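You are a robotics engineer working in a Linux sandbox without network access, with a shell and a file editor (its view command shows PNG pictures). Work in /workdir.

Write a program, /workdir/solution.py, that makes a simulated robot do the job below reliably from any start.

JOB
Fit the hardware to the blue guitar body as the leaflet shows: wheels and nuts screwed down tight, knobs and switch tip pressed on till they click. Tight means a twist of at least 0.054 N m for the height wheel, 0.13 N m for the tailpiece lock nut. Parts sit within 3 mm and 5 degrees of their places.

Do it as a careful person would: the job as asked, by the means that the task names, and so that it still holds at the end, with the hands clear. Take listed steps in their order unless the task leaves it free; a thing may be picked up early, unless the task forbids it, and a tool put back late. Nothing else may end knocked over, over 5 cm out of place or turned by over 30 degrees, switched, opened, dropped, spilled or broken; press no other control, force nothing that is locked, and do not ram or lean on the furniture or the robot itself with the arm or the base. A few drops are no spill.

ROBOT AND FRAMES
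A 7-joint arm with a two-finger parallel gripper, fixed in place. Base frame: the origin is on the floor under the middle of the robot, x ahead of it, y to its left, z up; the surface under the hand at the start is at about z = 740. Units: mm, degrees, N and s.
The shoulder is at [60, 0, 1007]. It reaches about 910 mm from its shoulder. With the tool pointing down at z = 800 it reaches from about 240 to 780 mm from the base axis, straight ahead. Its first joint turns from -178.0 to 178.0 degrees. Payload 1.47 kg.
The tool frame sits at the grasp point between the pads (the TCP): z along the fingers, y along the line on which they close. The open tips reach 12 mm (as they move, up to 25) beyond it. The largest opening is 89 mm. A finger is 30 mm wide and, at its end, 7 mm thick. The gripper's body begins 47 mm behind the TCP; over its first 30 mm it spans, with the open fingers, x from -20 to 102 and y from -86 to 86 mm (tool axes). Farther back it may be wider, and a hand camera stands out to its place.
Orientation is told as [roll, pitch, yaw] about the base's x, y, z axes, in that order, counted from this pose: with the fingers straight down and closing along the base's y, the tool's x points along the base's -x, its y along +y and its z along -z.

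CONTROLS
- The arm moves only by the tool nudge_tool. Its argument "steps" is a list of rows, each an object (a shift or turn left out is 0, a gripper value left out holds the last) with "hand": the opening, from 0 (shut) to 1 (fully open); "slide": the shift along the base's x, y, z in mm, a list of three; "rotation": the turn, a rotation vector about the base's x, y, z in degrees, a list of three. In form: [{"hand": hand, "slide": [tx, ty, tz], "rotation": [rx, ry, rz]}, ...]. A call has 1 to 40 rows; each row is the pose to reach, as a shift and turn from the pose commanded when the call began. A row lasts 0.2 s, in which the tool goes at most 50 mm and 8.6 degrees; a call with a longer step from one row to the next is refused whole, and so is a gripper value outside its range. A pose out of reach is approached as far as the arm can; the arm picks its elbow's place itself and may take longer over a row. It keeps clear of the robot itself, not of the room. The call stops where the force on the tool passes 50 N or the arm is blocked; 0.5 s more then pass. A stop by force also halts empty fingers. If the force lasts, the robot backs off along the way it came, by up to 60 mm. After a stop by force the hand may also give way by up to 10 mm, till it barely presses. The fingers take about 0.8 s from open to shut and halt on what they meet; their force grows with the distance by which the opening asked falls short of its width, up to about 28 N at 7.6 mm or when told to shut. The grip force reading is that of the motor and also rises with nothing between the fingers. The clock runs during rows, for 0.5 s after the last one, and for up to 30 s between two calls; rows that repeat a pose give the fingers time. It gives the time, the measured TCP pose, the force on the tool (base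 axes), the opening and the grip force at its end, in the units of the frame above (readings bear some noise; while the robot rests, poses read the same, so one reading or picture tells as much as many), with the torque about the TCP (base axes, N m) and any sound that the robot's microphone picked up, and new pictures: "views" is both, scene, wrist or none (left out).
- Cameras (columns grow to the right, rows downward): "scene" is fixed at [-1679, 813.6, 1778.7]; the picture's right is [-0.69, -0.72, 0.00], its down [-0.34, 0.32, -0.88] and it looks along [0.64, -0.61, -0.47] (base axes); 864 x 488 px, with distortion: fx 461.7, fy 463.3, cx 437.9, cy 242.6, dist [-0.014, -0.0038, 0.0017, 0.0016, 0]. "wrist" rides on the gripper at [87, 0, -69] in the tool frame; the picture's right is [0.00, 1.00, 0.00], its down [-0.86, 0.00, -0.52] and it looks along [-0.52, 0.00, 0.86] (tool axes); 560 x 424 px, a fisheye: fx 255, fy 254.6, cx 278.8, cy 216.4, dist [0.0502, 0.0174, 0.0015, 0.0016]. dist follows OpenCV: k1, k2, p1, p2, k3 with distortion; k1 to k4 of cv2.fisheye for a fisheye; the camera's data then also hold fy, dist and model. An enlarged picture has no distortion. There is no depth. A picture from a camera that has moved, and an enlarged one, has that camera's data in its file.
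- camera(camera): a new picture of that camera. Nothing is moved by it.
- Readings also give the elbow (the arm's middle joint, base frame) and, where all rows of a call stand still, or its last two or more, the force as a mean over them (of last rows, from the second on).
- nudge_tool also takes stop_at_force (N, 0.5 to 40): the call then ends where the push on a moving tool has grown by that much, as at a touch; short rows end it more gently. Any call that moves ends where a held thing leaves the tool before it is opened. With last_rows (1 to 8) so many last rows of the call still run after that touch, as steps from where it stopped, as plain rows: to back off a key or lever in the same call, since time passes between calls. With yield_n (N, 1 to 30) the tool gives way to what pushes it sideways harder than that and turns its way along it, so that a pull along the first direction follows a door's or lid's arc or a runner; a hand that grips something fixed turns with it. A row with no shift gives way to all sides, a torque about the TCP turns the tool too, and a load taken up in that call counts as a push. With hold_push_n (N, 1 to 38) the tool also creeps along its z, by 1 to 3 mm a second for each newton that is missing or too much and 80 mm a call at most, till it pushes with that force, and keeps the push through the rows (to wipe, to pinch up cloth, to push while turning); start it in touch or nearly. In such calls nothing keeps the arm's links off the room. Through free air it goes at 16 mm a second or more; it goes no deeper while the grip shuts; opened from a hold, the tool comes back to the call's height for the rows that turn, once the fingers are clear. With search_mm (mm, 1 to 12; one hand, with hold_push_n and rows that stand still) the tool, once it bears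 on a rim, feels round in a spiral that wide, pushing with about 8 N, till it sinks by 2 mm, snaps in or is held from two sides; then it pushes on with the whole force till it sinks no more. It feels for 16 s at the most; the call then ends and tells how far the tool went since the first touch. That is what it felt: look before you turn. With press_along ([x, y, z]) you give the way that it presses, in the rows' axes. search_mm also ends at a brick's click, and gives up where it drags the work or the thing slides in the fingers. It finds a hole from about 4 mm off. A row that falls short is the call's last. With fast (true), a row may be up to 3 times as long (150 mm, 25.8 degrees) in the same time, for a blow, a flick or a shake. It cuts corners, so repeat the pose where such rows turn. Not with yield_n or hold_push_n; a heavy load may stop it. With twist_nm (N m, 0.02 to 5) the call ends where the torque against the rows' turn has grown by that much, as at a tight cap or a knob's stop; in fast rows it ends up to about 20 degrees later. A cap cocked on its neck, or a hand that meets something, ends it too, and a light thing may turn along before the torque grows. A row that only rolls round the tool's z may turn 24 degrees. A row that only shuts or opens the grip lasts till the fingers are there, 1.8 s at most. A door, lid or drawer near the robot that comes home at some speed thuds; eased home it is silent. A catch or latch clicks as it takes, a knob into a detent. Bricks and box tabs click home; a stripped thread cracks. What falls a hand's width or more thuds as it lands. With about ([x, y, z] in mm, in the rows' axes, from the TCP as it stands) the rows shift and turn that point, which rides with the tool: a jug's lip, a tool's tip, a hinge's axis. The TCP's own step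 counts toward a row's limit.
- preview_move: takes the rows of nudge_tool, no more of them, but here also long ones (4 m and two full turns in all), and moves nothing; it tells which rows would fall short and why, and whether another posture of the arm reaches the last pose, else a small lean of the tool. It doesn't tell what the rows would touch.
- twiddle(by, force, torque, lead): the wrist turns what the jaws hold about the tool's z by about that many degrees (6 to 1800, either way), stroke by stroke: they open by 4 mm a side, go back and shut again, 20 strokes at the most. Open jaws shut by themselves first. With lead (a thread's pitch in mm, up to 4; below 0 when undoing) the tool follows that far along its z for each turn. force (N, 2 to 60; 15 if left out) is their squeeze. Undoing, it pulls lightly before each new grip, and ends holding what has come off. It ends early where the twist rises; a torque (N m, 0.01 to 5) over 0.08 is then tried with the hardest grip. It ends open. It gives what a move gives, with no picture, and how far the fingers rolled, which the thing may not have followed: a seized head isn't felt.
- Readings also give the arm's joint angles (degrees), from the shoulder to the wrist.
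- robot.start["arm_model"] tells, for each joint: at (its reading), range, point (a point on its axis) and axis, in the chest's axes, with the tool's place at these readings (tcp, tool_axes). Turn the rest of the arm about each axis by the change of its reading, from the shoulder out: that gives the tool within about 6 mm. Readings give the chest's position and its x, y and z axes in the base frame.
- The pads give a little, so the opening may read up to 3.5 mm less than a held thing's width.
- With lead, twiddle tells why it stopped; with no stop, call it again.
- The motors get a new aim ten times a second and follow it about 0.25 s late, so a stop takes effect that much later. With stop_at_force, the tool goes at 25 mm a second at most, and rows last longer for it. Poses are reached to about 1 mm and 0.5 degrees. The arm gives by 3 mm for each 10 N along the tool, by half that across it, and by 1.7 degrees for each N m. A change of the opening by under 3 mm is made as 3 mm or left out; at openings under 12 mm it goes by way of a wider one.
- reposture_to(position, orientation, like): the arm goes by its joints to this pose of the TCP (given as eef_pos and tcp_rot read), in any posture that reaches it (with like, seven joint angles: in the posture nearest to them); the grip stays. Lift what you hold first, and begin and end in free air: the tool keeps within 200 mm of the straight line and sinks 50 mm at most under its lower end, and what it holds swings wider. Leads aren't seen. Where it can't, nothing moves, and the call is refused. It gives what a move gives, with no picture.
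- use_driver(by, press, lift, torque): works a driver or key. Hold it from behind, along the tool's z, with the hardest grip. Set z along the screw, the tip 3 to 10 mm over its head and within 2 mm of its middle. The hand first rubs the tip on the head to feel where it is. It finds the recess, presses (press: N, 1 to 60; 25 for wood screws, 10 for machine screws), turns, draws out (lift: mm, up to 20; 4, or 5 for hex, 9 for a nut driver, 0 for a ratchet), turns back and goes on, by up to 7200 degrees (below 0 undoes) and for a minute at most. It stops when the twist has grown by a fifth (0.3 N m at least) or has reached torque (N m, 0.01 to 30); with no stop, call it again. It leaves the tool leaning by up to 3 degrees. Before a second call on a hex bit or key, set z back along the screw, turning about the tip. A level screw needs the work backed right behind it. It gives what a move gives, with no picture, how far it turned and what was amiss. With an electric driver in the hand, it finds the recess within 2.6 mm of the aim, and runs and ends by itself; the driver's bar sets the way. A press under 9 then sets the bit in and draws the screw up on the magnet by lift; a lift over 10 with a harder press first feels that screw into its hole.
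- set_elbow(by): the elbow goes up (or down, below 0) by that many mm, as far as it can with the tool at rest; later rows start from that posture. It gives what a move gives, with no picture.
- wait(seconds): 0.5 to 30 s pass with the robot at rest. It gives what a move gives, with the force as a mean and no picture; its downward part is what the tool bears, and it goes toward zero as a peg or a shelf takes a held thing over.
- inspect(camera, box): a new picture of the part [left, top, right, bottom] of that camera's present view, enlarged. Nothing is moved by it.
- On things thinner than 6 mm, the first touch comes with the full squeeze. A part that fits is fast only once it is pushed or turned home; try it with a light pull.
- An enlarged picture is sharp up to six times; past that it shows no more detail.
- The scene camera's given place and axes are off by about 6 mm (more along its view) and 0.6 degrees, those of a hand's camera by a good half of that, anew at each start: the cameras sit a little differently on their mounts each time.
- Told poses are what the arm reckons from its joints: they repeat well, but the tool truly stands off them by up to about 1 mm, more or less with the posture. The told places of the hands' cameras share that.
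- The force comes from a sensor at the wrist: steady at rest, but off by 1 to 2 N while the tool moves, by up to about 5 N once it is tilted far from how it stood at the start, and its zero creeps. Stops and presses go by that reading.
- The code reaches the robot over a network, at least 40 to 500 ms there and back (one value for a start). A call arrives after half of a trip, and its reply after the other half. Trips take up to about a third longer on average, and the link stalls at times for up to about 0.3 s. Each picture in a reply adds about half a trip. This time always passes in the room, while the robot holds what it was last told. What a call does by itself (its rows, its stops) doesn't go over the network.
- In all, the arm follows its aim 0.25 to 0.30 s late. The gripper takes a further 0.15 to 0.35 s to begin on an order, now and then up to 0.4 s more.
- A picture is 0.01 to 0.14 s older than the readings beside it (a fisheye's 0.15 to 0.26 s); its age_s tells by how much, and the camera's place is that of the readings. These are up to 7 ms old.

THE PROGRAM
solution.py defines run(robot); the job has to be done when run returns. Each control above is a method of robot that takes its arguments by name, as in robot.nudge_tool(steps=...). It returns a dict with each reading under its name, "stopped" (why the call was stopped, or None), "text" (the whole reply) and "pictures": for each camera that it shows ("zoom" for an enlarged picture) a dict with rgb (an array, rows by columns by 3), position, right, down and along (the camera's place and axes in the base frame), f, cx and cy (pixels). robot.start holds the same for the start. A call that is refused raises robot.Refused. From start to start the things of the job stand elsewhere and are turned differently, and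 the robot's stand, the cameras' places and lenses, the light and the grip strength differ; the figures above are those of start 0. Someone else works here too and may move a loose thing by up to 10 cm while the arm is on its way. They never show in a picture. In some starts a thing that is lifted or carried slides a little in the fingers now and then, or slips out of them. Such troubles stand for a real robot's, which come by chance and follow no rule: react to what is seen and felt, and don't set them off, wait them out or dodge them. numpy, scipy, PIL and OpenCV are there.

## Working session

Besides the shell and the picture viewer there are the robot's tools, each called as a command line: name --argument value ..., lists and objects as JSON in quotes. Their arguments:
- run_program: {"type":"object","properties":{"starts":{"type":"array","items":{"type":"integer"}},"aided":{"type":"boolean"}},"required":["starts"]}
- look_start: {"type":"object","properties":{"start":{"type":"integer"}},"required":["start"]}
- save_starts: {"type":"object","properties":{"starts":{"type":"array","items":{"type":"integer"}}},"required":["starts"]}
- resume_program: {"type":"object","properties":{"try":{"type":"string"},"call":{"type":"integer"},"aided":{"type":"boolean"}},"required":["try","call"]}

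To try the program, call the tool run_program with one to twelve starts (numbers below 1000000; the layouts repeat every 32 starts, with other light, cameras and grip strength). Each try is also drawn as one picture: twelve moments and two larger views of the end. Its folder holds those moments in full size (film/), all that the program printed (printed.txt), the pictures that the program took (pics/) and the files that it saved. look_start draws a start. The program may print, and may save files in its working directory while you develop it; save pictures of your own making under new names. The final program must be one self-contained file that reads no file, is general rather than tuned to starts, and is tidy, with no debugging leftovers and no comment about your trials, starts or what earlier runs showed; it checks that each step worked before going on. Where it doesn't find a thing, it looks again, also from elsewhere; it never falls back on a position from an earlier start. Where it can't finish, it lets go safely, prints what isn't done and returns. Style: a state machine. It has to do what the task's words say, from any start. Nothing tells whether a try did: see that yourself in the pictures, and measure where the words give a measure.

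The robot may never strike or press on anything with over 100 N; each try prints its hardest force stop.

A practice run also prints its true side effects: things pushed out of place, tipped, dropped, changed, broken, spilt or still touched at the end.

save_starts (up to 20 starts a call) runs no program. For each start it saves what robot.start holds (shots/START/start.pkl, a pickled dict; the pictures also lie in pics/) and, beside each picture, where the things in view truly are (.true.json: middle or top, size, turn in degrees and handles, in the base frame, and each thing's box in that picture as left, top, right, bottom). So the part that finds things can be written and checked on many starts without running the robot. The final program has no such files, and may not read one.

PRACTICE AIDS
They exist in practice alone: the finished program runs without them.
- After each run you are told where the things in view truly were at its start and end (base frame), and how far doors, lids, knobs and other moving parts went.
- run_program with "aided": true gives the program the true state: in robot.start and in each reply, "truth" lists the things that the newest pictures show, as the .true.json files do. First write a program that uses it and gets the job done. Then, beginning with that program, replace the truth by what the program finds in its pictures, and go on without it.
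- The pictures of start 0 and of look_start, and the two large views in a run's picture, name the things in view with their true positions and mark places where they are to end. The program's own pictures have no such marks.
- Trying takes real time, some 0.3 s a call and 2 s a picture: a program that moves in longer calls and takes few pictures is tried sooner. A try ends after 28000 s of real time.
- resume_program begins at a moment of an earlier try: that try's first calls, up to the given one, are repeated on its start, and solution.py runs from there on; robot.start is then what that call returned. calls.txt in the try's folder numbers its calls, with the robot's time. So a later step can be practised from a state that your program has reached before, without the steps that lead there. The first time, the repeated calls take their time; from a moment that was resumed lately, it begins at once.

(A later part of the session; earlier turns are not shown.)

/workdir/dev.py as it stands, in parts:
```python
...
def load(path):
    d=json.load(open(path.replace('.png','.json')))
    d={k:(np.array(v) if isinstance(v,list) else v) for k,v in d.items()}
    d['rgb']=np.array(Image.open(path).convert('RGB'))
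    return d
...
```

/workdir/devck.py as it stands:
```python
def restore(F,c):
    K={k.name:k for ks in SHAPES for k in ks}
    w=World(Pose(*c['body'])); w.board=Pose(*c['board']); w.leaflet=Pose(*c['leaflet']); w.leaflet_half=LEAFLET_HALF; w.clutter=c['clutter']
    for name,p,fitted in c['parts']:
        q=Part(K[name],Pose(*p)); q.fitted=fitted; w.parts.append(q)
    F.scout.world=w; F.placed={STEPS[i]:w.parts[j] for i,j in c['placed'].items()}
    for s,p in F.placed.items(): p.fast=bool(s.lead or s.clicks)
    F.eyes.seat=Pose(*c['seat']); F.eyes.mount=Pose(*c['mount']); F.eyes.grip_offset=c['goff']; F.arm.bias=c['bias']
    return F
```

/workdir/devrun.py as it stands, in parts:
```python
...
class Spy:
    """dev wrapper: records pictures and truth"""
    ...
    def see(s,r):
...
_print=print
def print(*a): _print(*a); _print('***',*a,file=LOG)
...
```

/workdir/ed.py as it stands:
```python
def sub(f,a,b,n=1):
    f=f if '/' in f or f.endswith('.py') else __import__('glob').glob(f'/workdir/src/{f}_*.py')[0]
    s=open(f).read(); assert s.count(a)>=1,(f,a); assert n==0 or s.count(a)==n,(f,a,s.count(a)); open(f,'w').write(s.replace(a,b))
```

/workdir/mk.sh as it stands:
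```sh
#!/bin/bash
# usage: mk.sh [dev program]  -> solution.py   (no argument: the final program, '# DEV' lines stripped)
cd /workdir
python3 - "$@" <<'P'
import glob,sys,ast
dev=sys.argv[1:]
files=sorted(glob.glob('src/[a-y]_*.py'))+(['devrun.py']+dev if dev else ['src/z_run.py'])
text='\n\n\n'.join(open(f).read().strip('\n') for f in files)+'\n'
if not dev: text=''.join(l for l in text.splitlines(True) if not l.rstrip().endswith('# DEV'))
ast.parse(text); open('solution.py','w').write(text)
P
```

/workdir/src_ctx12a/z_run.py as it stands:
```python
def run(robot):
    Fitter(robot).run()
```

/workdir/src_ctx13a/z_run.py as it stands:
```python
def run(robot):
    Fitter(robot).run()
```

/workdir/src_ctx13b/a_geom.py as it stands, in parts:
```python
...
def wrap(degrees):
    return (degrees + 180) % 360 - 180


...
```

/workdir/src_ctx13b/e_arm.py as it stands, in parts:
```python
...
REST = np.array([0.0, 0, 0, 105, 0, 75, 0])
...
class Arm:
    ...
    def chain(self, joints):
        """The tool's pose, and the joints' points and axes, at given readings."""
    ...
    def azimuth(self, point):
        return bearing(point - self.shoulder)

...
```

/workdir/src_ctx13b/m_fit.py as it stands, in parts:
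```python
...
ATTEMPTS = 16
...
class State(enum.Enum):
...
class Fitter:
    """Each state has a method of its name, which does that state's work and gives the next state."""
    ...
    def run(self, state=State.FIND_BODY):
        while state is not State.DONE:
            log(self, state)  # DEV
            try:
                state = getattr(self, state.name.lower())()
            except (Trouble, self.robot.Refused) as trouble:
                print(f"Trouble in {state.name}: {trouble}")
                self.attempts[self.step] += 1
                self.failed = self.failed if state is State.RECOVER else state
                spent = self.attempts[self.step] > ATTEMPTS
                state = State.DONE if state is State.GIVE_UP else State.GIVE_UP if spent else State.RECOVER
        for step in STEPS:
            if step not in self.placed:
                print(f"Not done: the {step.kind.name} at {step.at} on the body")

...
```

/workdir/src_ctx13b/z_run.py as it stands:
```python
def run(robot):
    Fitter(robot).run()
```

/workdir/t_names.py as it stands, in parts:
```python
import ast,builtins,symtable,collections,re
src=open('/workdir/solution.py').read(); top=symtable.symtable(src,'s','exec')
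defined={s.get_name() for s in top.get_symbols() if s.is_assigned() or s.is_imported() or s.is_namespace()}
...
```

View /workdir/runs/053_start30/film.png

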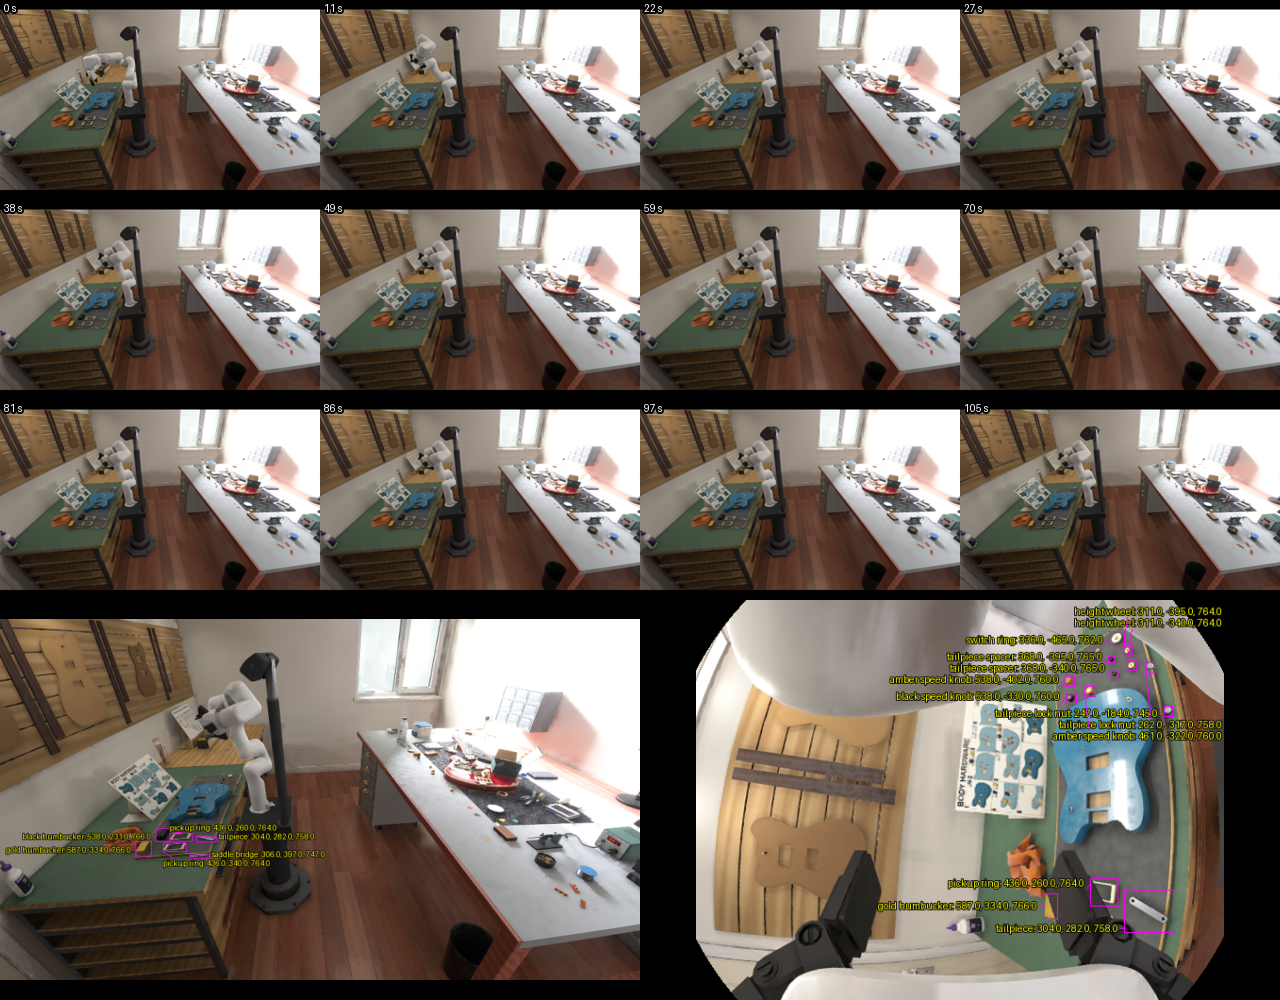

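save_starts --starts '[30,62,94]'

```text
shots/30: start.pkl, pics/000_scene.true.json, pics/000_wrist.true.json
shots/62: start.pkl, pics/000_scene.true.json, pics/000_wrist.true.json
shots/94: start.pkl, pics/000_scene.true.json, pics/000_wrist.true.json
```

```bash
cd /workdir; cat devrun.py | head -120; cat p_full.py p_res.py; cat py; ls shots | head -100 | tr '\n' ' '
```

```text
import pickle, resource, time, os
np.set_printoptions(precision=2,suppress=True,linewidth=200)
SHOTS=[]; TRUTH={}; TAG=['']
class Spy:
    """dev wrapper: records pictures and truth"""
    def __init__(s,robot): s.truth=[]; s.r=robot; s.start=robot.start; s.Refused=robot.Refused; s.n=0; s.last=robot.start; s.see(robot.start)
    def see(s,r):
        s.truth=r.get('truth') or getattr(s,'truth',[])
        for l in (r.get('text') or '').splitlines():
            if l.startswith('heard') or (l.startswith('stopped') and 'force on the tool changed' not in l and 'rose to' not in l): note('!!',s.n,l[:200])
        for t in r.get('truth') or []: TRUTH[(t['name'],tuple(t['centre']))]=t
        if 'eef_pos' in r: s.last=r
        for k,p in (r.get('pictures') or {}).items():
            if k!='scene': SHOTS.append(dict(p,rgb=None,tag=TAG[0],cam=k,call=s.n,eef=s.last['eef_pos'],rpy=s.last['tcp_rot'],width=s.last['gripper_width']))
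        return r
    def __getattr__(s,name):
        def call(**kw):
            s.n+=1; r=s.see(getattr(s.r,name)(**kw))
            if 'eef_pos' in r and name not in('inspect','camera'):
                st=kw.get('steps'); a=dict(kw,steps=(len(st),st[0].get('hand'),np.round(st[-1]['slide'],1).tolist(),np.round(st[-1]['rotation'],1).tolist())) if st else kw
                _print(s.n,r['time'],TAG[0],name,*a.values(),'->',r['eef_pos'],r['tcp_rot'],'F',r['contact_force'],'w',r['gripper_width'],'j',np.round(r['joint angles']).astype(int).tolist(),(r['stopped'] or '')[:60],file=TRACE)
            return r
        return call
def save(**kw): pickle.dump(dict(shots=SHOTS,truth=list(TRUTH.values()),**kw),open('data.pkl','wb'))
KINDS={'amber speed knob':AMBER_KNOB,'black speed knob':BLACK_KNOB,'black humbucker':BLACK_HUMBUCKER,'gold humbucker':GOLD_HUMBUCKER,'saddle bridge':BRIDGE,'tailpiece':TAILPIECE,'tailpiece lock nut':NUT,'switch tip':SWITCH_TIP,'height wheel':WHEEL,'tailpiece spacer':SPACER,'pickup ring':PICKUP_RING,'switch ring':SWITCH_RING}
OVER=[]; CKPT={}; LOG=open('log.txt','w',buffering=1); TRACE=open('trace.txt','w',buffering=1)
_print=print
def print(*a): _print(*a); _print('***',*a,file=LOG)
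def note(*a,end='\n'):
    f=lambda v: f'{v:.2f}' if isinstance(v,(float,np.floating)) else str(v)
    _print(' ',' '.join(f(v) for v in a),end=end,file=LOG)
def truth_of(F,kind,near):
    c=[t for t in F.robot.truth if KINDS.get(t['name']) is kind]
    return min(c,key=lambda t:np.linalg.norm(t['centre']-near),default=None)
def log(F,state):
    TAG[0]=state.name+' '+(F.step.kind.name if F.step else '')
    if state.name=='NEXT_STEP' or state.name=='SURVEY':
        w=F.world; P=lambda p:(p.p,p.R)
        CKPT[F.robot.n]=dict(state=state.name,body=P(w.body),board=P(w.board),leaflet=P(w.leaflet),clutter=w.clutter,parts=[(p.kind.name,P(p.pose),p.fitted) for p in w.parts],
            placed={STEPS.index(s):w.parts.index(p) for s,p in F.placed.items()},seat=P(F.eyes.seat),mount=P(F.eyes.mount),goff=F.eyes.grip_offset,bias=F.arm.bias,aim=P(F.arm.aim))
        pickle.dump(CKPT,open('ckpt.pkl','wb'))
    if state.name=='NEXT_STEP' and not F.placed:
        for p in F.world.parts[7:]: note('found',p.kind.name,F.world.board.local(p.centre).round(1),'T%.0f'%angle(p.pose.axis,Z))
    if state.name=='PLAN' and F.part.fresh:
        p=F.part; ts=[t for t in TRUTH.values() if KINDS.get(t['name']) is p.kind]; t=truth_of(F,p.kind,p.centre)
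        note('plan',F.world.board.local(p.centre).round(1),'T%.0f'%angle(p.pose.axis,Z),*(['true',(t['centre']-p.centre).round(1),t['tilt']] if t and np.linalg.norm(t['centre']-p.centre)<40 else []))
    if state.name not in('PLAN','NEXT_STEP','INSERT','LOCATE'): _print(f"[{F.robot.n} {F.robot.last['time']:.0f}s] {TAG[0]}"+(f" rss {resource.getrusage(0).ru_maxrss>>10} cpu {time.process_time():.0f}" if state.name in('SURVEY','INSPECT','TRUE_CAMERA') or state.name=='PICK' and len(F.placed) in (0,8) else ''),file=LOG); save(over=OVER,mount=(F.eyes.mount.p,F.eyes.mount.R),seat=(F.eyes.seat.p,F.eyes.seat.R))
def dev_yaw(F):
    if not F.robot.truth: return
    r=F.robot.camera(camera='wrist'); SHOTS.pop(); t=truth_of(F,F.part.kind,F.part.centre)
    note('yaw',t and (t['yaw'],t['foot_top_z'][0]),end='')
def dev_in_hand(F,view,expected,seen,share,axes):
    k=F.part.kind; f=fit_pose(k.edges,seen,[view],(1,1,.5,.5),(3,3,3,.3,5,.01 if k.round else 1),behind(),axes); c=expected@k.middle; t=truth_of(F,k,c)
    note('in hand',axes.T@(seen.p-expected.p),share,'free',axes.T@(f.p-expected.p),(axes.T@turn_vector(f.R@expected.R.T))[1],*(['true',(axes.T@(t['centre']-c)).round(1),t['tilt']] if t else []))
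    OVER.append((len(SHOTS)-1,k.name,seen.p,seen.R))
def run(robot):
    note(os.getcwd()); robot=Spy(robot); F=Fitter(robot)
    try: F.run()
    finally: save(over=OVER,mount=(F.eyes.mount.p,F.eyes.mount.R),seat=(F.eyes.seat.p,F.eyes.seat.R))
exec(open('/workdir/devck.py').read())
def resumed(robot,run,placed=None,cls=None,key=None):
    n=int(run.split('start')[1]); now=robot.start
    spy=Spy(robot); spy.start=pickle.load(open(f'/workdir/shots/{n}/start.pkl','rb'))
    C=pickle.load(open(f'/workdir/runs/{run}/ckpt.pkl','rb')); c=[c for c in C.values() if c['state']=='NEXT_STEP' and placed in (None,len(c["placed"]))][-1] if key is None else C[key]
    F=restore((cls or Fitter)(spy),c); F.arm.note(now,Pose()); return F
#!/bin/bash
# run a dev script with /workdir on the path
PYTHONPATH=$PYTHONPATH:/workdir exec python3 "$@"
0 1 10 11 12 13 133 14 15 16 17 174 18 19 198 2 20 204 205 206 21 266 3 30 4 5 51 6 62 7 8 9 94 
```

```bash
cd /workdir; export OMP_NUM_THREADS=1 OPENBLAS_NUM_THREADS=1; cat > t_30.py <<'E'
import pickle,glob,numpy as np
np.set_printoptions(precision=1,suppress=True,linewidth=200)
for n in sorted(int(p.split('/')[1]) for p in glob.glob('shots/*/start.pkl')):
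    s=pickle.load(open(f'shots/{n}/start.pkl','rb'))
    print(n,s['eef_pos'],s['tcp_rot'],s['joint angles'],s['chest position'])
print(s['arm_model']['range'])
E
./py t_30.py; tail -30 runs/053_start30/calls.txt
```

```text
0 [432.2, 313.6, 1031.1] [0.0, 0.0, 0.0] [38.3, 1.5, 1.8, 104.6, 0.0, 74.0, -139.8] [0.1, -0.0, 1006.9]
1 [383.8, 36.3, 1071.1] [0.0, 0.0, 0.0] [79.5, -52.7, -45.0, 124.7, -34.5, 96.8, -136.3] [0.0, -0.1, 1007.0]
2 [185.6, 433.2, 1084.6] [0.0, 0.0, 0.0] [72.9, -5.3, 0.9, 103.5, 0.1, 81.8, -106.2] [0.0, -0.0, 1007.2]
3 [375.8, 141.9, 1116.3] [0.0, -0.1, 0.2] [69.5, -30.9, -32.0, 115.7, -15.9, 91.2, -139.2] [-0.1, 0.1, 1006.9]
4 [363.0, 144.9, 1080.4] [-0.1, 0.1, -0.1] [56.8, -30.6, -23.1, 124.0, -11.6, 84.8, -142.2] [0.0, -0.1, 1006.8]
5 [346.6, 106.0, 1115.7] [0.0, 0.0, -0.1] [69.8, -40.9, -30.9, 120.9, -19.7, 95.3, -136.4] [0.1, 0.0, 1007.1]
6 [405.8, 222.7, 1032.2] [0.0, 0.0, 0.0] [46.9, -13.4, -12.7, 119.9, -3.1, 73.2, -144.6] [-0.1, 0.1, 1006.9]
7 [102.4, 441.9, 1045.9] [0.0, 0.0, 0.0] [83.5, -6.9, 1.0, 111.5, 0.1, 75.4, -95.6] [-0.0, 0.1, 1006.9]
8 [229.7, 407.1, 1034.3] [0.1, 0.0, -0.2] [66.5, -7.3, 0.8, 113.9, 0.2, 73.4, -112.6] [0.1, 0.1, 1007.0]
9 [341.8, 283.3, 1110.4] [0.0, 0.0, 0.0] [45.3, -14.7, -0.2, 108.6, 0.0, 86.0, -134.9] [0.0, 0.0, 1007.1]
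10 [381.4, 88.2, 1091.4] [0.0, 0.1, 0.1] [64.9, -36.4, -34.5, 121.9, -19.5, 89.5, -143.9] [-0.1, 0.0, 1006.8]
11 [370.5, 125.8, 1112.7] [0.0, 0.0, 0.0] [69.6, -34.2, -32.6, 117.7, -17.6, 92.0, -138.9] [-0.1, 0.1, 1007.0]
12 [412.0, -302.4, 1086.5] [0.0, 0.0, 0.1] [-21.7, -2.9, -18.5, 100.5, -0.9, 82.3, 140.0] [-0.1, 0.0, 1006.8]
13 [469.1, -56.9, 1019.3] [0.1, 0.0, -0.1] [77.1, -43.2, -64.2, 118.7, -38.2, 84.8, -155.3] [-0.1, -0.0, 1007.1]
14 [428.9, -165.6, 1104.8] [-0.1, -0.1, 0.2] [-40.6, -14.6, 14.0, 109.0, 3.5, 85.0, 152.5] [0.1, -0.1, 1007.0]
15 [133.7, 466.4, 1087.8] [0.0, 0.0, 0.0] [80.3, -1.2, 0.7, 98.4, 0.0, 82.7, -99.0] [-0.0, 0.1, 1007.0]
16 [505.9, -54.7, 1070.3] [0.0, 0.0, 0.1] [72.9, 47.4, -112.3, 103.0, 43.3, 96.9, 138.1] [0.1, 0.1, 1006.9]
17 [111.2, 404.2, 1105.0] [0.0, 0.0, 0.0] [82.3, -13.3, 0.5, 108.3, 0.1, 85.1, -97.3] [-0.1, -0.3, 1006.8]
18 [449.9, 108.9, 1016.3] [0.1, 0.0, 0.0] [57.7, -18.1, -37.3, 123.3, -11.4, 71.6, -154.5] [0.2, -0.1, 1006.8]
19 [383.6, 258.7, 1086.9] [0.0, 0.0, 0.1] [39.6, -12.4, -0.8, 110.4, -0.2, 82.0, -141.3] [-0.0, 0.1, 1007.2]
20 [445.1, -126.4, 1091.6] [0.0, 0.1, 0.0] [-44.2, -15.3, 22.2, 111.1, 5.7, 83.3, 156.6] [-0.2, -0.0, 1007.1]
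21 [379.3, 115.9, 1091.2] [-0.1, 0.0, -0.1] [60.5, -31.9, -29.4, 121.3, -15.1, 87.3, -144.2] [-0.1, -0.1, 1007.0]
30 [409.8, -8.1, 1044.4] [0.0, 0.0, 0.1] [74.2, -50.9, -50.7, 125.5, -37.0, 92.0, -144.9] [0.1, -0.2, 1007.0]
51 [413.4, 337.8, 1060.2] [0.1, 0.0, 0.2] [42.8, 1.8, 0.9, 99.6, 0.0, 78.6, -136.4] [-0.1, 0.1, 1007.1]
62 [429.2, -168.9, 1094.1] [0.0, 0.0, 0.1] [-38.9, -14.2, 12.2, 110.6, 3.0, 83.3, 152.6] [0.1, 0.1, 1006.8]
94 [481.0, -217.9, 1082.1] [0.0, 0.0, 0.1] [-26.8, -0.9, -0.6, 99.0, 0.0, 81.8, 152.6] [0.1, 0.1, 1007.1]
133 [444.1, 212.1, 1034.2] [0.0, 0.0, -0.1] [44.5, -8.0, -14.6, 114.4, -2.1, 73.4, -149.3] [-0.1, -0.0, 1007.0]
174 [299.0, -284.3, 1110.3] [0.2, 0.1, 0.1] [-49.7, -19.9, -0.2, 113.3, -0.1, 86.8, 130.0] [0.1, -0.2, 1007.0]
198 [240.4, 407.2, 1056.9] [0.0, 0.0, 0.1] [65.0, -6.7, 1.0, 109.5, 0.1, 77.1, -114.1] [-0.0, 0.0, 1006.9]
204 [388.4, -107.1, 1097.1] [0.0, 0.0, 0.1] [-96.1, -49.9, 47.1, 117.2, 34.6, 99.7, 125.2] [0.2, -0.0, 1006.9]
205 [373.5, 116.9, 1071.9] [0.0, 0.1, 0.1] [69.8, -36.8, -35.3, 125.1, -20.3, 86.6, -138.6] [-0.1, -0.0, 1007.0]
206 [234.8, -308.1, 1011.6] [0.0, 0.0, 0.1] [-59.2, -23.9, -1.1, 132.8, -0.5, 71.1, 119.9] [0.0, -0.2, 1007.1]
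266 [370.0, 385.1, 1071.7] [0.0, 0.0, 0.0] [50.7, 3.0, 0.5, 96.3, 0.0, 80.7, -128.9] [-0.1, -0.1, 1006.9]
[[-175.0, 175.0], [-116.0, 118.0], [-175.0, 175.0], [-3.0, 181.0], [-175.0, 175.0], [-95.0, 178.0], [-175.0, 175.0]]
11 25.4 s nudge_tool
12 26.7 s nudge_tool
13 30.7 s nudge_tool
14 32.2 s nudge_tool
15 36.1 s nudge_tool
16 37.5 s nudge_tool
17 41.5 s nudge_tool
18 43.0 s nudge_tool
19 47.0 s nudge_tool
20 48.5 s nudge_tool
21 52.4 s nudge_tool
22 53.9 s nudge_tool
23 57.9 s nudge_tool
24 59.3 s nudge_tool
25 63.3 s nudge_tool
26 64.7 s nudge_tool
27 68.6 s nudge_tool
28 70.0 s nudge_tool
29 74.0 s nudge_tool
30 75.4 s nudge_tool
31 79.4 s nudge_tool
32 81.0 s nudge_tool
33 84.8 s nudge_tool
34 86.2 s nudge_tool
35 90.4 s nudge_tool
36 91.8 s nudge_tool
37 95.9 s nudge_tool
38 97.5 s nudge_tool
39 101.3 s nudge_tool
40 102.8 s nudge_tool
```

```bash
cd /workdir; cat > p_find.py <<'E'
def run(robot):
    robot=Spy(robot); F=Fitter(robot)
    F.true_camera=lambda: State.DONE
    global ATTEMPTS; ATTEMPTS=1
    F.run()
    _print(robot.n, F.arm.joints)
    _print(open('trace.txt').read())
E
sed -i 's/^        for step in STEPS:\n            if step not in self.placed/&/' src/m_fit.py; ./mk.sh p_find.py; python3 - <<'E'
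s=open('/workdir/solution.py').read()
s=s.replace('print(f"Not done: the {step.kind.name} at {step.at} on the body")','pass')
open('/workdir/solution.py','w').write(s)
E
```

```text
(no output)
```

run_program --starts '[30]' --aided true

```text
start 30: the program ran to its end; ended at 24 s after 29 calls; force stops 0; side effects: none; picture: runs/055_start30/film.png
truly, at the start (base frame, mm): gold humbucker middle [587.0, 334.0, 766.0], turned -174.0 degrees; pickup ring middle [436.0, 340.0, 764.0], turned -90.0 degrees; black humbucker middle [538.0, 231.0, 766.0], turned 1.0 degrees; pickup ring middle [436.0, 260.0, 764.0], turned -90.0 degrees; saddle bridge middle [306.0, 397.0, 747.0], turned 92.0 degrees; tailpiece middle [304.0, 282.0, 758.0], turned 71.0 degrees; tailpiece spacer middle [368.0, -340.0, 765.0], turned -90.0 degrees; tailpiece spacer middle [368.0, -395.0, 765.0], turned -90.0 degrees; switch ring middle [336.0, -465.0, 762.0], turned -90.0 degrees; height wheel middle [311.0, -340.0, 764.0], turned -90.0 degrees; tailpiece lock nut middle [247.0, -184.0, 745.0], turned -160.0 degrees; height wheel middle [311.0, -395.0, 764.0], turned -90.0 degrees; tailpiece lock nut middle [262.0, -317.0, 758.0], turned -27.0 degrees; amber speed knob middle [461.0, -322.0, 760.0], turned 80.0 degrees; amber speed knob middle [538.0, -402.0, 760.0], turned -62.0 degrees; black speed knob middle [627.0, -199.0, 747.0], turned -48.0 degrees
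truly, at the end (base frame, mm): gold humbucker middle [587.0, 334.0, 766.0], turned -174.0 degrees; pickup ring middle [436.0, 340.0, 764.0], turned -90.0 degrees; black humbucker middle [538.0, 231.0, 766.0], turned 1.0 degrees; pickup ring middle [436.0, 260.0, 764.0], turned -90.0 degrees; saddle bridge middle [306.0, 397.0, 747.0], turned 92.0 degrees; tailpiece middle [304.0, 282.0, 758.0], turned 71.0 degrees; tailpiece spacer middle [368.0, -340.0, 765.0], turned -90.0 degrees; tailpiece spacer middle [368.0, -395.0, 765.0], turned -90.0 degrees; switch ring middle [336.0, -465.0, 762.0], turned -90.0 degrees; height wheel middle [311.0, -340.0, 764.0], turned -90.0 degrees; tailpiece lock nut middle [247.0, -184.0, 745.0], turned -160.0 degrees; height wheel middle [311.0, -395.0, 764.0], turned -90.0 degrees; tailpiece lock nut middle [262.0, -317.0, 758.0], turned -27.0 degrees; amber speed knob middle [461.0, -322.0, 760.0], turned 80.0 degrees; amber speed knob middle [538.0, -402.0, 760.0], turned -62.0 degrees; black speed knob middle [538.0, -330.0, 760.0], turned 137.0 degrees
uble in FIND_BODY: the guitar body is out of reach
Trouble in FIND_BODY: the guitar body is out of reach
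29 [ 140.1  -12.8  -22.4  105.9  -69.   156.7 -174.7]
1 1.4 FIND_BODY  nudge_tool (2, 1.0, [0.0, 0.0, 25.6], [0.0, -0.0, 0.0]) -> [409.7, -8.4, 1069.9] [0.0, 0.0, 0.1] F [0.1, 0.1, -0.1] w 88.8 j [75, -50, -49, 121, -35, 95, -146] 
2 4.8 FIND_BODY  nudge_tool (24, None, [-0.2, -1.3, -0.0], [-1.4, -0.0, 163.0]) -> [409.4, -8.6, 1069.8] [-0.5, -0.2, 72.8] F [0.1, -0.1, 0.0] w 88.8 j [140, -102, -22, 113, -69, 156, -175] 
3 6.0 FIND_BODY  set_elbow 300 -> [409.3, -8.8, 1070.0] [-0.5, -0.1, 72.7] F [0.0, -0.1, -0.1] w 88.8 j [140, -102, -22, 113, -69, 156, -175] 
4 7.3 FIND_BODY  nudge_tool (2, None, [-0.2, 0.4, 0.1], [-0.1, 0.0, -0.1]) -> [409.3, -8.8, 1070.0] [-0.5, -0.1, 72.7] F [0.1, 0.0, 0.0] w 88.8 j [140, -102, -22, 113, -69, 156, -175] 
5 9.3 FIND_BODY  reposture_to [299.7380040577203, 85.59647835997134, 1265.9527586664155] [-45.88272320150765, 15.933601442142358, 64.43904485595453] [139.6, -51.2, -22.4, 108.9, -69.0, 156.3, -175.1] -> [299.7, 86.0, 1266.2] [-46.0, 15.8, 64.4] F [2.1, -1.6, 0.3] w 88.8 j [140, -51, -22, 109, -69, 156, -175] 
12 12.8 RECOVER  set_elbow 300 -> [300.1, 85.7, 1266.0] [-45.9, 15.8, 64.4] F [2.0, -1.6, 0.3] w 88.8 j [140, -51, -22, 109, -69, 156, -175] 
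13 14.1 RECOVER  nudge_tool (2, None, [0.3, 0.0, -0.0], [0.1, -0.0, -0.0]) -> [300.1, 85.7, 1266.0] [-45.9, 15.8, 64.4] F [2.0, -1.6, 0.3] w 88.8 j [140, -51, -22, 109, -69, 156, -175] 
14 15.9 RECOVER  reposture_to [205.89145629598522, 165.5749693107898, 1300.6405192289267] [-70.63140587477926, 19.696393817128715, 56.320767236437916] [139.8, -25.65, -22.4, 106.95, -69.1, 156.4, -175.0] -> [206.2, 166.0, 1300.7] [-70.6, 19.6, 56.2] F [2.4, -2.0, 1.0] w 88.8 j [141, -26, -23, 107, -69, 157, -175] 
21 19.5 FIND_BODY  nudge_tool (2, 1.0, [0.2, 0.3, 0.0], [0.1, -0.0, -0.1]) -> [206.2, 166.0, 1300.7] [-70.6, 19.6, 56.2] F [2.2, -1.9, 1.1] w 88.8 j [141, -26, -23, 107, -69, 157, -175] 
22 20.9 GIVE_UP  nudge_tool (2, None, [0.0, 0.0, 0.0], [0.0, -0.0, -0.0]) -> [206.2, 166.0, 1300.7] [-70.6, 19.6, 56.2] F [2.3, -1.9, 1.1] w 88.8 j [141, -26, -23, 107, -69, 157, -175] 
23 22.2 GIVE_UP  reposture_to [155.1672174941499, 207.40585484147948, 1297.1056835474794] [-83.36297977679614, 19.951681641397563, 51.827959882254994] [140.6, -12.85, -22.9, 105.9, -69.1, 156.7, -174.6] -> [154.6, 207.6, 1297.4] [-83.4, 20.1, 51.8] F [1.9, -1.8, 1.4] w 88.8 j [140, -13, -22, 106, -69, 157, -175]
```

```bash
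cd /workdir; python3 - <<'E'
s=open('devrun.py').read()
s=s.replace("""            s.n+=1; r=s.see(getattr(s.r,name)(**kw))
""","""            s.n+=1
            try: r=s.see(getattr(s.r,name)(**kw))
            except s.Refused as e: _print(s.n,'REFUSED',name,{k:np.round(v,0).tolist() for k,v in kw.items() if k!='steps'},str(e)[:300],file=TRACE); raise
""")
open('devrun.py','w').write(s)
E
cat > mkf.sh <<'E'
#!/bin/bash
cd /workdir; ./mk.sh $1; python3 - <<'P'
s=open('/workdir/solution.py').read()
s=s.replace('print(f"Not done: the {step.kind.name} at {step.at} on the body")','pass')
open('/workdir/solution.py','w').write(s)
P
E
chmod +x mkf.sh; sed -i "s/    _print(open('trace.txt').read())//" p_find.py; ./mkf.sh p_find.py
```

```text
(no output)
```

run_program --starts '[30]' --aided true

```text
start 30: the program ran to its end; ended at 38 s after 25 calls; force stops 0; side effects: none; picture: runs/056_start30/film.png
truly, at the start (base frame, mm): gold humbucker middle [587.0, 334.0, 766.0], turned -174.0 degrees; pickup ring middle [436.0, 340.0, 764.0], turned -90.0 degrees; black humbucker middle [538.0, 231.0, 766.0], turned 1.0 degrees; pickup ring middle [436.0, 260.0, 764.0], turned -90.0 degrees; saddle bridge middle [306.0, 397.0, 747.0], turned 92.0 degrees; tailpiece middle [304.0, 282.0, 758.0], turned 71.0 degrees; tailpiece spacer middle [368.0, -340.0, 765.0], turned -90.0 degrees; tailpiece spacer middle [368.0, -395.0, 765.0], turned -90.0 degrees; switch ring middle [336.0, -465.0, 762.0], turned -90.0 degrees; height wheel middle [311.0, -340.0, 764.0], turned -90.0 degrees; tailpiece lock nut middle [247.0, -184.0, 745.0], turned -160.0 degrees; height wheel middle [311.0, -395.0, 764.0], turned -90.0 degrees; tailpiece lock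 nut middle [262.0, -317.0, 758.0], turned -27.0 degrees; amber speed knob middle [461.0, -322.0, 760.0], turned 80.0 degrees; amber speed knob middle [538.0, -402.0, 760.0], turned -62.0 degrees; black speed knob middle [627.0, -199.0, 747.0], turned -48.0 degrees
truly, at the end (base frame, mm): gold humbucker middle [587.0, 334.0, 766.0], turned -174.0 degrees; pickup ring middle [436.0, 340.0, 764.0], turned -90.0 degrees; black humbucker middle [538.0, 231.0, 766.0], turned 1.0 degrees; pickup ring middle [436.0, 260.0, 764.0], turned -90.0 degrees; saddle bridge middle [306.0, 397.0, 747.0], turned 92.0 degrees; tailpiece middle [304.0, 282.0, 758.0], turned 71.0 degrees; guitar hardware leaflet middle [764.0, -150.0, 873.0], turned -91.0 degrees; sanding block middle [976.0, -645.0, 755.0], turned -15.0 degrees
Trouble in FIND_BODY: the guitar body is out of reach
25 [ 141.   -60.8 -142.5   36.8  -40.8   44.4   12.4]
```

```bash
cd /workdir; grep REFUSED runs/056_start30/trace.txt | cut -c1-420 | head -14
```

```text
6 REFUSED reposture_to {'position': [109.0, 249.0, 1278.0], 'orientation': [-96.0, 20.0, 47.0], 'like': [140.0, 0.0, -22.0, 105.0, -69.0, 156.0, -175.0]} it found no way there; nothing moved
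7 REFUSED reposture_to {'position': [110.0, 291.0, 1203.0], 'orientation': [-81.0, -3.0, 59.0], 'like': [135.0, 0.0, -18.0, 105.0, -55.0, 140.0, -140.0]} it found no way there; nothing moved
8 REFUSED reposture_to {'position': [76.0, 327.0, 1126.0], 'orientation': [-59.0, -27.0, 50.0], 'like': [131.0, 0.0, -13.0, 105.0, -41.0, 124.0, -105.0]} it found no way there; nothing moved
9 REFUSED reposture_to {'position': [10.0, 359.0, 1066.0], 'orientation': [-24.0, -36.0, 15.0], 'like': [126.0, 0.0, -9.0, 105.0, -28.0, 108.0, -70.0]} it found no way there; nothing moved
10 REFUSED reposture_to {'position': [-74.0, 391.0, 1035.0], 'orientation': [2.0, -21.0, -26.0], 'like': [122.0, 0.0, -4.0, 105.0, -14.0, 91.0, -35.0]} it found no way there; nothing moved
11 REFUSED reposture_to {'position': [-159.0, 426.0, 1039.0], 'orientation': [0.0, -0.0, -63.0], 'like': [117.0, 0.0, 0.0, 105.0, 0.0, 75.0, 0.0]} it found no way there; nothing moved
15 REFUSED reposture_to {'position': [107.0, 248.0, 1279.0], 'orientation': [-96.0, 20.0, 47.0], 'like': [140.0, 0.0, -22.0, 105.0, -69.0, 156.0, -175.0]} it found no way there; nothing moved
16 REFUSED reposture_to {'position': [109.0, 290.0, 1203.0], 'orientation': [-81.0, -3.0, 59.0], 'like': [135.0, 0.0, -18.0, 105.0, -55.0, 140.0, -140.0]} it found no way there; nothing moved
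17 REFUSED reposture_to {'position': [74.0, 327.0, 1126.0], 'orientation': [-59.0, -27.0, 50.0], 'like': [131.0, 0.0, -13.0, 105.0, -41.0, 124.0, -105.0]} it found no way there; nothing moved
18 REFUSED reposture_to {'position': [8.0, 359.0, 1066.0], 'orientation': [-24.0, -36.0, 15.0], 'like': [126.0, 0.0, -9.0, 105.0, -28.0, 108.0, -70.0]} it found no way there; nothing moved
19 REFUSED reposture_to {'position': [-76.0, 390.0, 1035.0], 'orientation': [2.0, -21.0, -26.0], 'like': [122.0, 0.0, -4.0, 105.0, -14.0, 91.0, -35.0]} it found no way there; nothing moved
20 REFUSED reposture_to {'position': [-161.0, 425.0, 1039.0], 'orientation': [0.0, -0.0, -62.0], 'like': [118.0, 0.0, 0.0, 105.0, 0.0, 75.0, 0.0]} it found no way there; nothing moved
```

```bash
cd /workdir; cat x_tangle.py; cat > e14.py <<'E'
from ed import sub
sub('e', """        rest = REST + [wrap(self.joints[0] + self.joints[2]), 0, 0, 0, 0, 0, 0]
        raised = np.where([0, 1, 0, 1, 0, 0, 0], rest, self.joints)
        for joints in [*np.linspace(self.joints, raised, 3)[1:], *np.linspace(raised, rest, 6)[1:]]:
            pose = self.chain(joints)[0]
""", """        facing = np.clip(self.azimuth(self.tool.p), -50, 50)
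        raised = np.where([0, 1, 0, 1, 0, 0, 0], REST, self.joints)
        for joints in [*np.linspace(self.joints, raised, 4)[1:], *np.linspace(raised, REST, 6)[1:]]:
            joints[0] += wrap(facing - self.azimuth(self.chain(joints)[1][5]))
            pose = self.chain(joints)[0]
""")
E
python3 e14.py; ./mkf.sh p_find.py
```

```text
def run(robot):
    F=resumed(robot,'038_start206',17); w,arm=F.world,F.arm
    note('joints',arm.joints,'usual',arm.posture(arm.tool,0))
    def rep(pose,like,tag):
        rpy=Rotation.from_matrix(pose.R@FINGERS_DOWN.T).as_euler('xyz',degrees=True)
        try:
            arm.note(robot.reposture_to(position=(pose.p+arm.bias).tolist(),orientation=rpy.tolist(),like=list(map(float,like))),pose); note(tag,'OK',arm.joints); return True
        except robot.Refused as e: note(tag,'REFUSED',str(e)[:400]); return False
    az=arm.azimuth(arm.tool.p); rest=Pose(arm.shoulder+485*heading(az)+25*Z,hand_axes(az))
    arm.move(arm.aim.shifted(Z*155)); note('up',arm.joints,'usual',arm.posture(arm.tool,0))
    for pose,tag in ((rest,'rest'),(arm.aim,'same'),(Pose(rest.p,hand_axes(az-arm.roll_of(arm.tool))),'rest roll'),(Pose(rest.p,arm.aim.R),'rest lean'),(rest.shifted(Z*100),'rest high'),(rest.shifted(-Z*70),'rest low'),(Pose(arm.aim.p,rest.R),'upright here')):
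        q=arm.posture(pose,0)
        if q is None: note(tag,'none'); continue
        q0=arm.joints.copy(); P=np.array([arm.chain(q0+(q-q0)*s)[0].p for s in np.linspace(0,1,21)]); line=np.linspace(P[0],P[-1],200)
        note(tag,'model: off line',np.linalg.norm(P[:,None]-line,axis=2).min(1).max(),'sink',min(P[0,2],P[-1,2])-P[:,2].min(),q)
        if rep(pose,q,tag): break
```

run_program --starts '[30]' --aided true

```text
start 30: the program ran to its end; ended at 27 s after 16 calls; force stops 0; side effects: none; picture: runs/057_start30/film.png
truly, at the start (base frame, mm): gold humbucker middle [587.0, 334.0, 766.0], turned -174.0 degrees; pickup ring middle [436.0, 340.0, 764.0], turned -90.0 degrees; black humbucker middle [538.0, 231.0, 766.0], turned 1.0 degrees; pickup ring middle [436.0, 260.0, 764.0], turned -90.0 degrees; saddle bridge middle [306.0, 397.0, 747.0], turned 92.0 degrees; tailpiece middle [304.0, 282.0, 758.0], turned 71.0 degrees; tailpiece spacer middle [368.0, -340.0, 765.0], turned -90.0 degrees; tailpiece spacer middle [368.0, -395.0, 765.0], turned -90.0 degrees; switch ring middle [336.0, -465.0, 762.0], turned -90.0 degrees; height wheel middle [311.0, -340.0, 764.0], turned -90.0 degrees; tailpiece lock nut middle [247.0, -184.0, 745.0], turned -160.0 degrees; height wheel middle [311.0, -395.0, 764.0], turned -90.0 degrees; tailpiece lock nut middle [262.0, -317.0, 758.0], turned -27.0 degrees; amber speed knob middle [461.0, -322.0, 760.0], turned 80.0 degrees; amber speed knob middle [538.0, -402.0, 760.0], turned -62.0 degrees; black speed knob middle [627.0, -199.0, 747.0], turned -48.0 degrees
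truly, at the end (base frame, mm): gold humbucker middle [587.0, 334.0, 766.0], turned -174.0 degrees; pickup ring middle [436.0, 340.0, 764.0], turned -90.0 degrees; black humbucker middle [538.0, 231.0, 766.0], turned 1.0 degrees; pickup ring middle [436.0, 260.0, 764.0], turned -90.0 degrees; saddle bridge middle [306.0, 397.0, 747.0], turned 92.0 degrees; tailpiece middle [304.0, 282.0, 758.0], turned 71.0 degrees; tailpiece lock nut middle [247.0, -184.0, 745.0], turned -160.0 degrees; tailpiece lock nut middle [262.0, -317.0, 758.0], turned -27.0 degrees; amber speed knob middle [461.0, -322.0, 760.0], turned 80.0 degrees; amber speed knob middle [538.0, -402.0, 760.0], turned -62.0 degrees; black speed knob middle [627.0, -199.0, 747.0], turned -48.0 degrees; black speed knob middle [538.0, -330.0, 760.0], turned 137.0 degrees; guitar body middle [435.0, -66.0, 788.0], turned -90.0 degrees; body work board middle [436.0, -65.0, 752.0], turned -90.0 degrees; guitar hardware leaflet middle [764.0, -150.0, 873.0], turned -91.0 degrees
Trouble in FIND_BODY: the guitar body is out of reach
16 [ 20.2 -42.1 -16.2 148.1 -15.6  43.1  -6.7]
```

```bash
cd /workdir; cat runs/057_start30/trace.txt | sed -E 's/([0-9]+\.[0-9])[0-9]+/\1/g' | cut -c1-300 | head -24
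```

```text
1 1.5 FIND_BODY  nudge_tool (2, 1.0, [0.0, 0.0, 25.6], [0.0, -0.0, 0.0]) -> [409.8, -8.4, 1070.0] [0.0, 0.0, 0.1] F [0.1, 0.0, -0.1] w 88.8 j [75, -50, -49, 121, -35, 95, -146] 
2 4.9 FIND_BODY  nudge_tool (24, None, [-0.2, -1.3, -0.0], [-1.4, -0.0, 163.0]) -> [410.3, -8.7, 1070.1] [-0.6, -0.2, 72.6] F [0.1, 0.0, 0.1] w 88.8 j [140, -102, -22, 113, -69, 156, -175] 
3 6.1 FIND_BODY  set_elbow 300 -> [410.1, -8.9, 1070.3] [-0.7, -0.2, 72.5] F [0.1, 0.0, 0.0] w 88.8 j [140, -102, -22, 113, -69, 156, -175] 
4 7.4 FIND_BODY  nudge_tool (2, None, [0.3, 0.3, 0.2], [-0.0, -0.1, -0.1]) -> [410.1, -8.9, 1070.3] [-0.7, -0.2, 72.5] F [0.1, 0.1, 0.0] w 88.8 j [140, -102, -22, 113, -69, 156, -175] 
5 9.1 FIND_BODY  reposture_to [348.5, -59.4, 1216.1] [-30.3, 11.3, 48.7] [119.8, -68.2, -22.3, 110.2, -69.3, 156.3, -175.2] -> [348.4, -59.3, 1216.3] [-30.5, 11.4, 48.8] F [1.7, -1.2, -0.1] w 88.8 j [120, -68, -22, 110, -69, 156, -175] 
6 REFUSED reposture_to {'position': [174.0, -195.0, 1296.0], 'orientation': [-62.0, 19.0, -38.0], 'like': [42.0, -34.0, -22.0, 108.0, -69.0, 156.0, -175.0]} it found no way there; nothing moved
7 12.4 FIND_BODY  reposture_to [255.2, -162.7, 1278.9] [-96.0, 19.8, -71.2] [20.8, 0.0, -22.3, 105.0, -69.3, 156.3, -175.2] -> [255.6, -163.5, 1279.2] [-96.0, 19.8, -71.3] F [-1.3, -1.7, 3.0] w 88.8 j [25, 0, -26, 105, -69, 156, -175] 
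8 14.2 FIND_BODY  reposture_to [291.5, -184.3, 1203.4] [-81.1, -3.4, -59.5] [16.3, 0.0, -17.8, 105.0, -55.4, 140.0, -140.1] -> [292.1, -184.2, 1203.8] [-81.1, -3.3, -59.7] F [-0.7, -2.0, 2.4] w 88.8 j [24, 0, -26, 105, -55, 140, -140] 
9 16.0 FIND_BODY  reposture_to [340.0, -171.2, 1126.3] [-59.0, -27.2, -68.4] [11.9, 0.0, -13.3, 105.0, -41.5, 123.7, -105.1] -> [340.4, -171.7, 1125.8] [-58.9, -27.4, -68.6] F [-0.4, -1.7, 1.6] w 88.8 j [24, 0, -25, 105, -42, 124, -105] 
10 17.8 FIND_BODY  reposture_to [399.7, -128.7, 1065.6] [-23.4, -36.4, -104.1] [7.4, 0.0, -8.9, 105.0, -27.7, 107.5, -70.0] -> [399.9, -128.8, 1065.8] [-23.7, -36.4, -103.8] F [-0.1, -1.4, 0.7] w 88.8 j [23, 0, -24, 105, -28, 108, -70] 
11 19.5 FIND_BODY  reposture_to [467.9, -69.9, 1034.9] [1.8, -21.2, -145.0] [3.0, 0.0, -4.4, 105.0, -13.8, 91.2, -35.0] -> [467.8, -70.0, 1034.7] [2.1, -21.2, -145.0] F [-0.1, -0.9, 0.4] w 88.8 j [22, 0, -24, 105, -14, 91, -35] 
12 21.3 FIND_BODY  reposture_to [539.5, -12.3, 1039.4] [0.0, -0.0, 178.5] [-1.4, 0.0, 0.0, 105.0, 0.0, 75.0, 0.0] -> [539.5, -12.3, 1039.7] [0.0, -0.2, 178.6] F [-0.1, -0.2, -0.1] w 88.8 j [22, 0, -23, 105, 0, 75, 0] 
13 22.5 RECOVER  set_elbow 300 -> [539.3, -12.2, 1039.5] [-0.1, -0.2, 178.8] F [-0.2, -0.2, 0.0] w 88.8 j [22, 0, -23, 105, 0, 75, 0] 
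14 24.0 FIND_BODY  nudge_tool (2, 1.0, [-0.2, 0.1, 30.5], [0.1, 0.1, 0.2]) -> [538.8, -12.2, 1070.1] [-0.1, -0.1, 178.7] F [-0.1, 0.0, 0.0] w 88.8 j [22, 0, -23, 100, 0, 80, 0] 
15 26.8 FIND_BODY  nudge_tool (9, None, [-89.7, 26.8, -14.0], [-2.9, -30.2, 21.1]) -> [449.5, 14.6, 1056.5] [8.6, 29.1, -157.3] F [0.7, 0.0, 0.3] w 88.8 j [20, -42, -16, 148, -16, 43, -7] 
```

```bash
cd /workdir; grep -n "class View" -A32 src/c_vision.py; cat devs.py | head -40
```

```text
12:class View:
13-    """An enlarged picture (a pinhole one) with its camera, and where its edges are."""
14-
15-    def __init__(self, picture, seat, mount, opening):
16-        self.rgb = np.ascontiguousarray(picture["rgb"])
17-        self.f, self.centre = picture["f"], np.array([picture["cx"], picture["cy"]])
18-        axes = np.array([picture["right"], picture["down"], picture["along"]]).T
19-        self.told = Pose(picture["position"], Rotation.from_matrix(axes).as_matrix())
20-        self.camera, self.tool, self.opening = self.told @ mount, self.told @ seat.inverse(), opening
21-        self.tensors = {}
22-
23-    def project(self, points):
24-        q = self.camera.local(points)
25-        return self.centre + self.f * q[..., :2] / np.maximum(q[..., 2:], 1.0)
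26-
27-    def on_level(self, uv, z):
28-        """Where the rays through pixels meet the level z."""
29-        flat = (np.asarray(uv, float) - self.centre) / self.f
30-        rays = np.concatenate([flat, np.ones_like(flat[..., :1])], -1) @ self.camera.R.T
31-        return self.camera.p + rays * (z - self.camera.p[2]) / np.minimum(rays[..., 2:], -1e-3)
32-
33-    def scale(self, point):
34-        """Pixels for each millimetre at a point."""
35-        return self.f / max(self.camera.local(point)[2], 1.0)
36-
37-    def shows(self, uv):
38-        return ((uv > 3) & (uv < np.subtract(self.rgb.shape[1::-1], 4))).all(-1)
39-
40-    def behind_hand(self, points):
41-        return behind_hand(self.tool.local(points), self.tool.local(self.camera.p), self.opening)
42-
43-    def tensor(self, blur):
44-        """Colour gradients as (xx - yy, 2 xy), in units of the weakest edge that counts."""
# dev: load all sources
from dev import *
import glob as _g, time, re
for _f in sorted(_g.glob('/workdir/src/[a-y]_*.py')): exec(compile(open(_f).read(),_f,'exec'))
exec(open('/workdir/devv.py').read().split('\n',2)[2])
exec([l for l in open('/workdir/devrun.py') if l.startswith('KINDS')][0])
np.set_printoptions(precision=2,suppress=True,linewidth=200)
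LAY=json.load(open('/workdir/layouts.json'))
class FakeRobot:
    def __init__(s,n): s.start=pickle.load(open(f'/workdir/shots/{n}/start.pkl','rb'))
def tool_of(s): return Pose(s['eef'],Rotation.from_euler('xyz',s['rpy'],degrees=True).as_matrix()@FINGERS_DOWN)
SEAT=Pose([86.6,0,-68.6],np.array([[0,1,0],[-.8563,0,-.5165],[-.5165,0,.8563]]).T)
def V(s,mount=None): return View(s,SEAT,mount or Pose(),s['width'])
exec(open('/workdir/devck.py').read())
def note(*a,end='\n'): print(*a,end=end)
def offline(run,placed):
    C=pickle.load(open(f'/workdir/runs/{run}/ckpt.pkl','rb')); c=[c for c in C.values() if c['state']=='NEXT_STEP' and len(c['placed'])==placed][-1]
    F=restore(Fitter(FakeRobot(int(run.split('start')[1])%32)),c); F.step=STEPS[placed]; F.part=F.loose(F.step.kind)[0]
    return F
def replay(run,which=0):
    """Fitter at checkpoint number `which`, and a function call numbers -> views"""
    C=pickle.load(open(f'/workdir/runs/{run}/ckpt.pkl','rb')); F=restore(Fitter(FakeRobot(int(run.split('start')[1])%32)),list(C.values())[which]); d=data(run)
    F.world.board=Pose(*list(C.values())[-1]['board'])
    if not F.world.parts: F.world.parts=[Part(kind,F.world.board@Pose((*at,STAND_HEIGHT))) for at,kind,_ in STANDS if kind]
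    return F,lambda lo,hi=None:[View(s,F.eyes.seat,F.eyes.mount,s['width']) for s in d['shots'] if lo<=s['call']<=(hi or lo) and s['cam']=='zoom']
```

save_starts --starts '[2000,2001,2002,2003,2004,2005,2006,2007,2008,2009,2010,2011,2012,2013,2014,2015,2016,2017,2018,2019]'

```text
shots/2000: start.pkl, pics/000_scene.true.json, pics/000_wrist.true.json
shots/2001: start.pkl, pics/000_scene.true.json, pics/000_wrist.true.json
shots/2002: start.pkl, pics/000_scene.true.json, pics/000_wrist.true.json
shots/2003: start.pkl, pics/000_scene.true.json, pics/000_wrist.true.json
shots/2004: start.pkl, pics/000_scene.true.json, pics/000_wrist.true.json
shots/2005: start.pkl, pics/000_scene.true.json, pics/000_wrist.true.json
shots/2006: start.pkl, pics/000_scene.true.json, pics/000_wrist.true.json
shots/2007: start.pkl, pics/000_scene.true.json, pics/000_wrist.true.json
shots/2008: start.pkl, pics/000_scene.true.json, pics/000_wrist.true.json
shots/2009: start.pkl, pics/000_scene.true.json, pics/000_wrist.true.json
shots/2010: start.pkl, pics/000_scene.true.json, pics/000_wrist.true.json
shots/2011: start.pkl, pics/000_scene.true.json, pics/000_wrist.true.json
shots/2012: start.pkl, pics/000_scene.true.json, pics/000_wrist.true.json
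shots/2013: start.pkl, pics/000_scene.true.json, pics/000_wrist.true.json
shots/2014: start.pkl, pics/000_scene.true.json, pics/000_wrist.true.json
shots/2015: start.pkl, pics/000_scene.true.json, pics/000_wrist.true.json
shots/2016: start.pkl, pics/000_scene.true.json, pics/000_wrist.true.json
shots/2017: start.pkl, pics/000_scene.true.json, pics/000_wrist.true.json
shots/2018: start.pkl, pics/000_scene.true.json, pics/000_wrist.true.json
shots/2019: start.pkl, pics/000_scene.true.json, pics/000_wrist.true.json
```

save_starts --starts '[2020,2021,2022,2023,2024,2025,2026,2027,2028,2029,2030,2031,2032,2033,2034,2035,2036,2037,2038,2039]'

```text
shots/2020: start.pkl, pics/000_scene.true.json, pics/000_wrist.true.json
shots/2021: start.pkl, pics/000_scene.true.json, pics/000_wrist.true.json
shots/2022: start.pkl, pics/000_scene.true.json, pics/000_wrist.true.json
shots/2023: start.pkl, pics/000_scene.true.json, pics/000_wrist.true.json
shots/2024: start.pkl, pics/000_scene.true.json, pics/000_wrist.true.json
shots/2025: start.pkl, pics/000_scene.true.json, pics/000_wrist.true.json
shots/2026: start.pkl, pics/000_scene.true.json, pics/000_wrist.true.json
shots/2027: start.pkl, pics/000_scene.true.json, pics/000_wrist.true.json
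shots/2028: start.pkl, pics/000_scene.true.json, pics/000_wrist.true.json
shots/2029: start.pkl, pics/000_scene.true.json, pics/000_wrist.true.json
shots/2030: start.pkl, pics/000_scene.true.json, pics/000_wrist.true.json
shots/2031: start.pkl, pics/000_scene.true.json, pics/000_wrist.true.json
shots/2032: start.pkl, pics/000_scene.true.json, pics/000_wrist.true.json
shots/2033: start.pkl, pics/000_scene.true.json, pics/000_wrist.true.json
shots/2034: start.pkl, pics/000_scene.true.json, pics/000_wrist.true.json
shots/2035: start.pkl, pics/000_scene.true.json, pics/000_wrist.true.json
shots/2036: start.pkl, pics/000_scene.true.json, pics/000_wrist.true.json
shots/2037: start.pkl, pics/000_scene.true.json, pics/000_wrist.true.json
shots/2038: start.pkl, pics/000_scene.true.json, pics/000_wrist.true.json
shots/2039: start.pkl, pics/000_scene.true.json, pics/000_wrist.true.json
```

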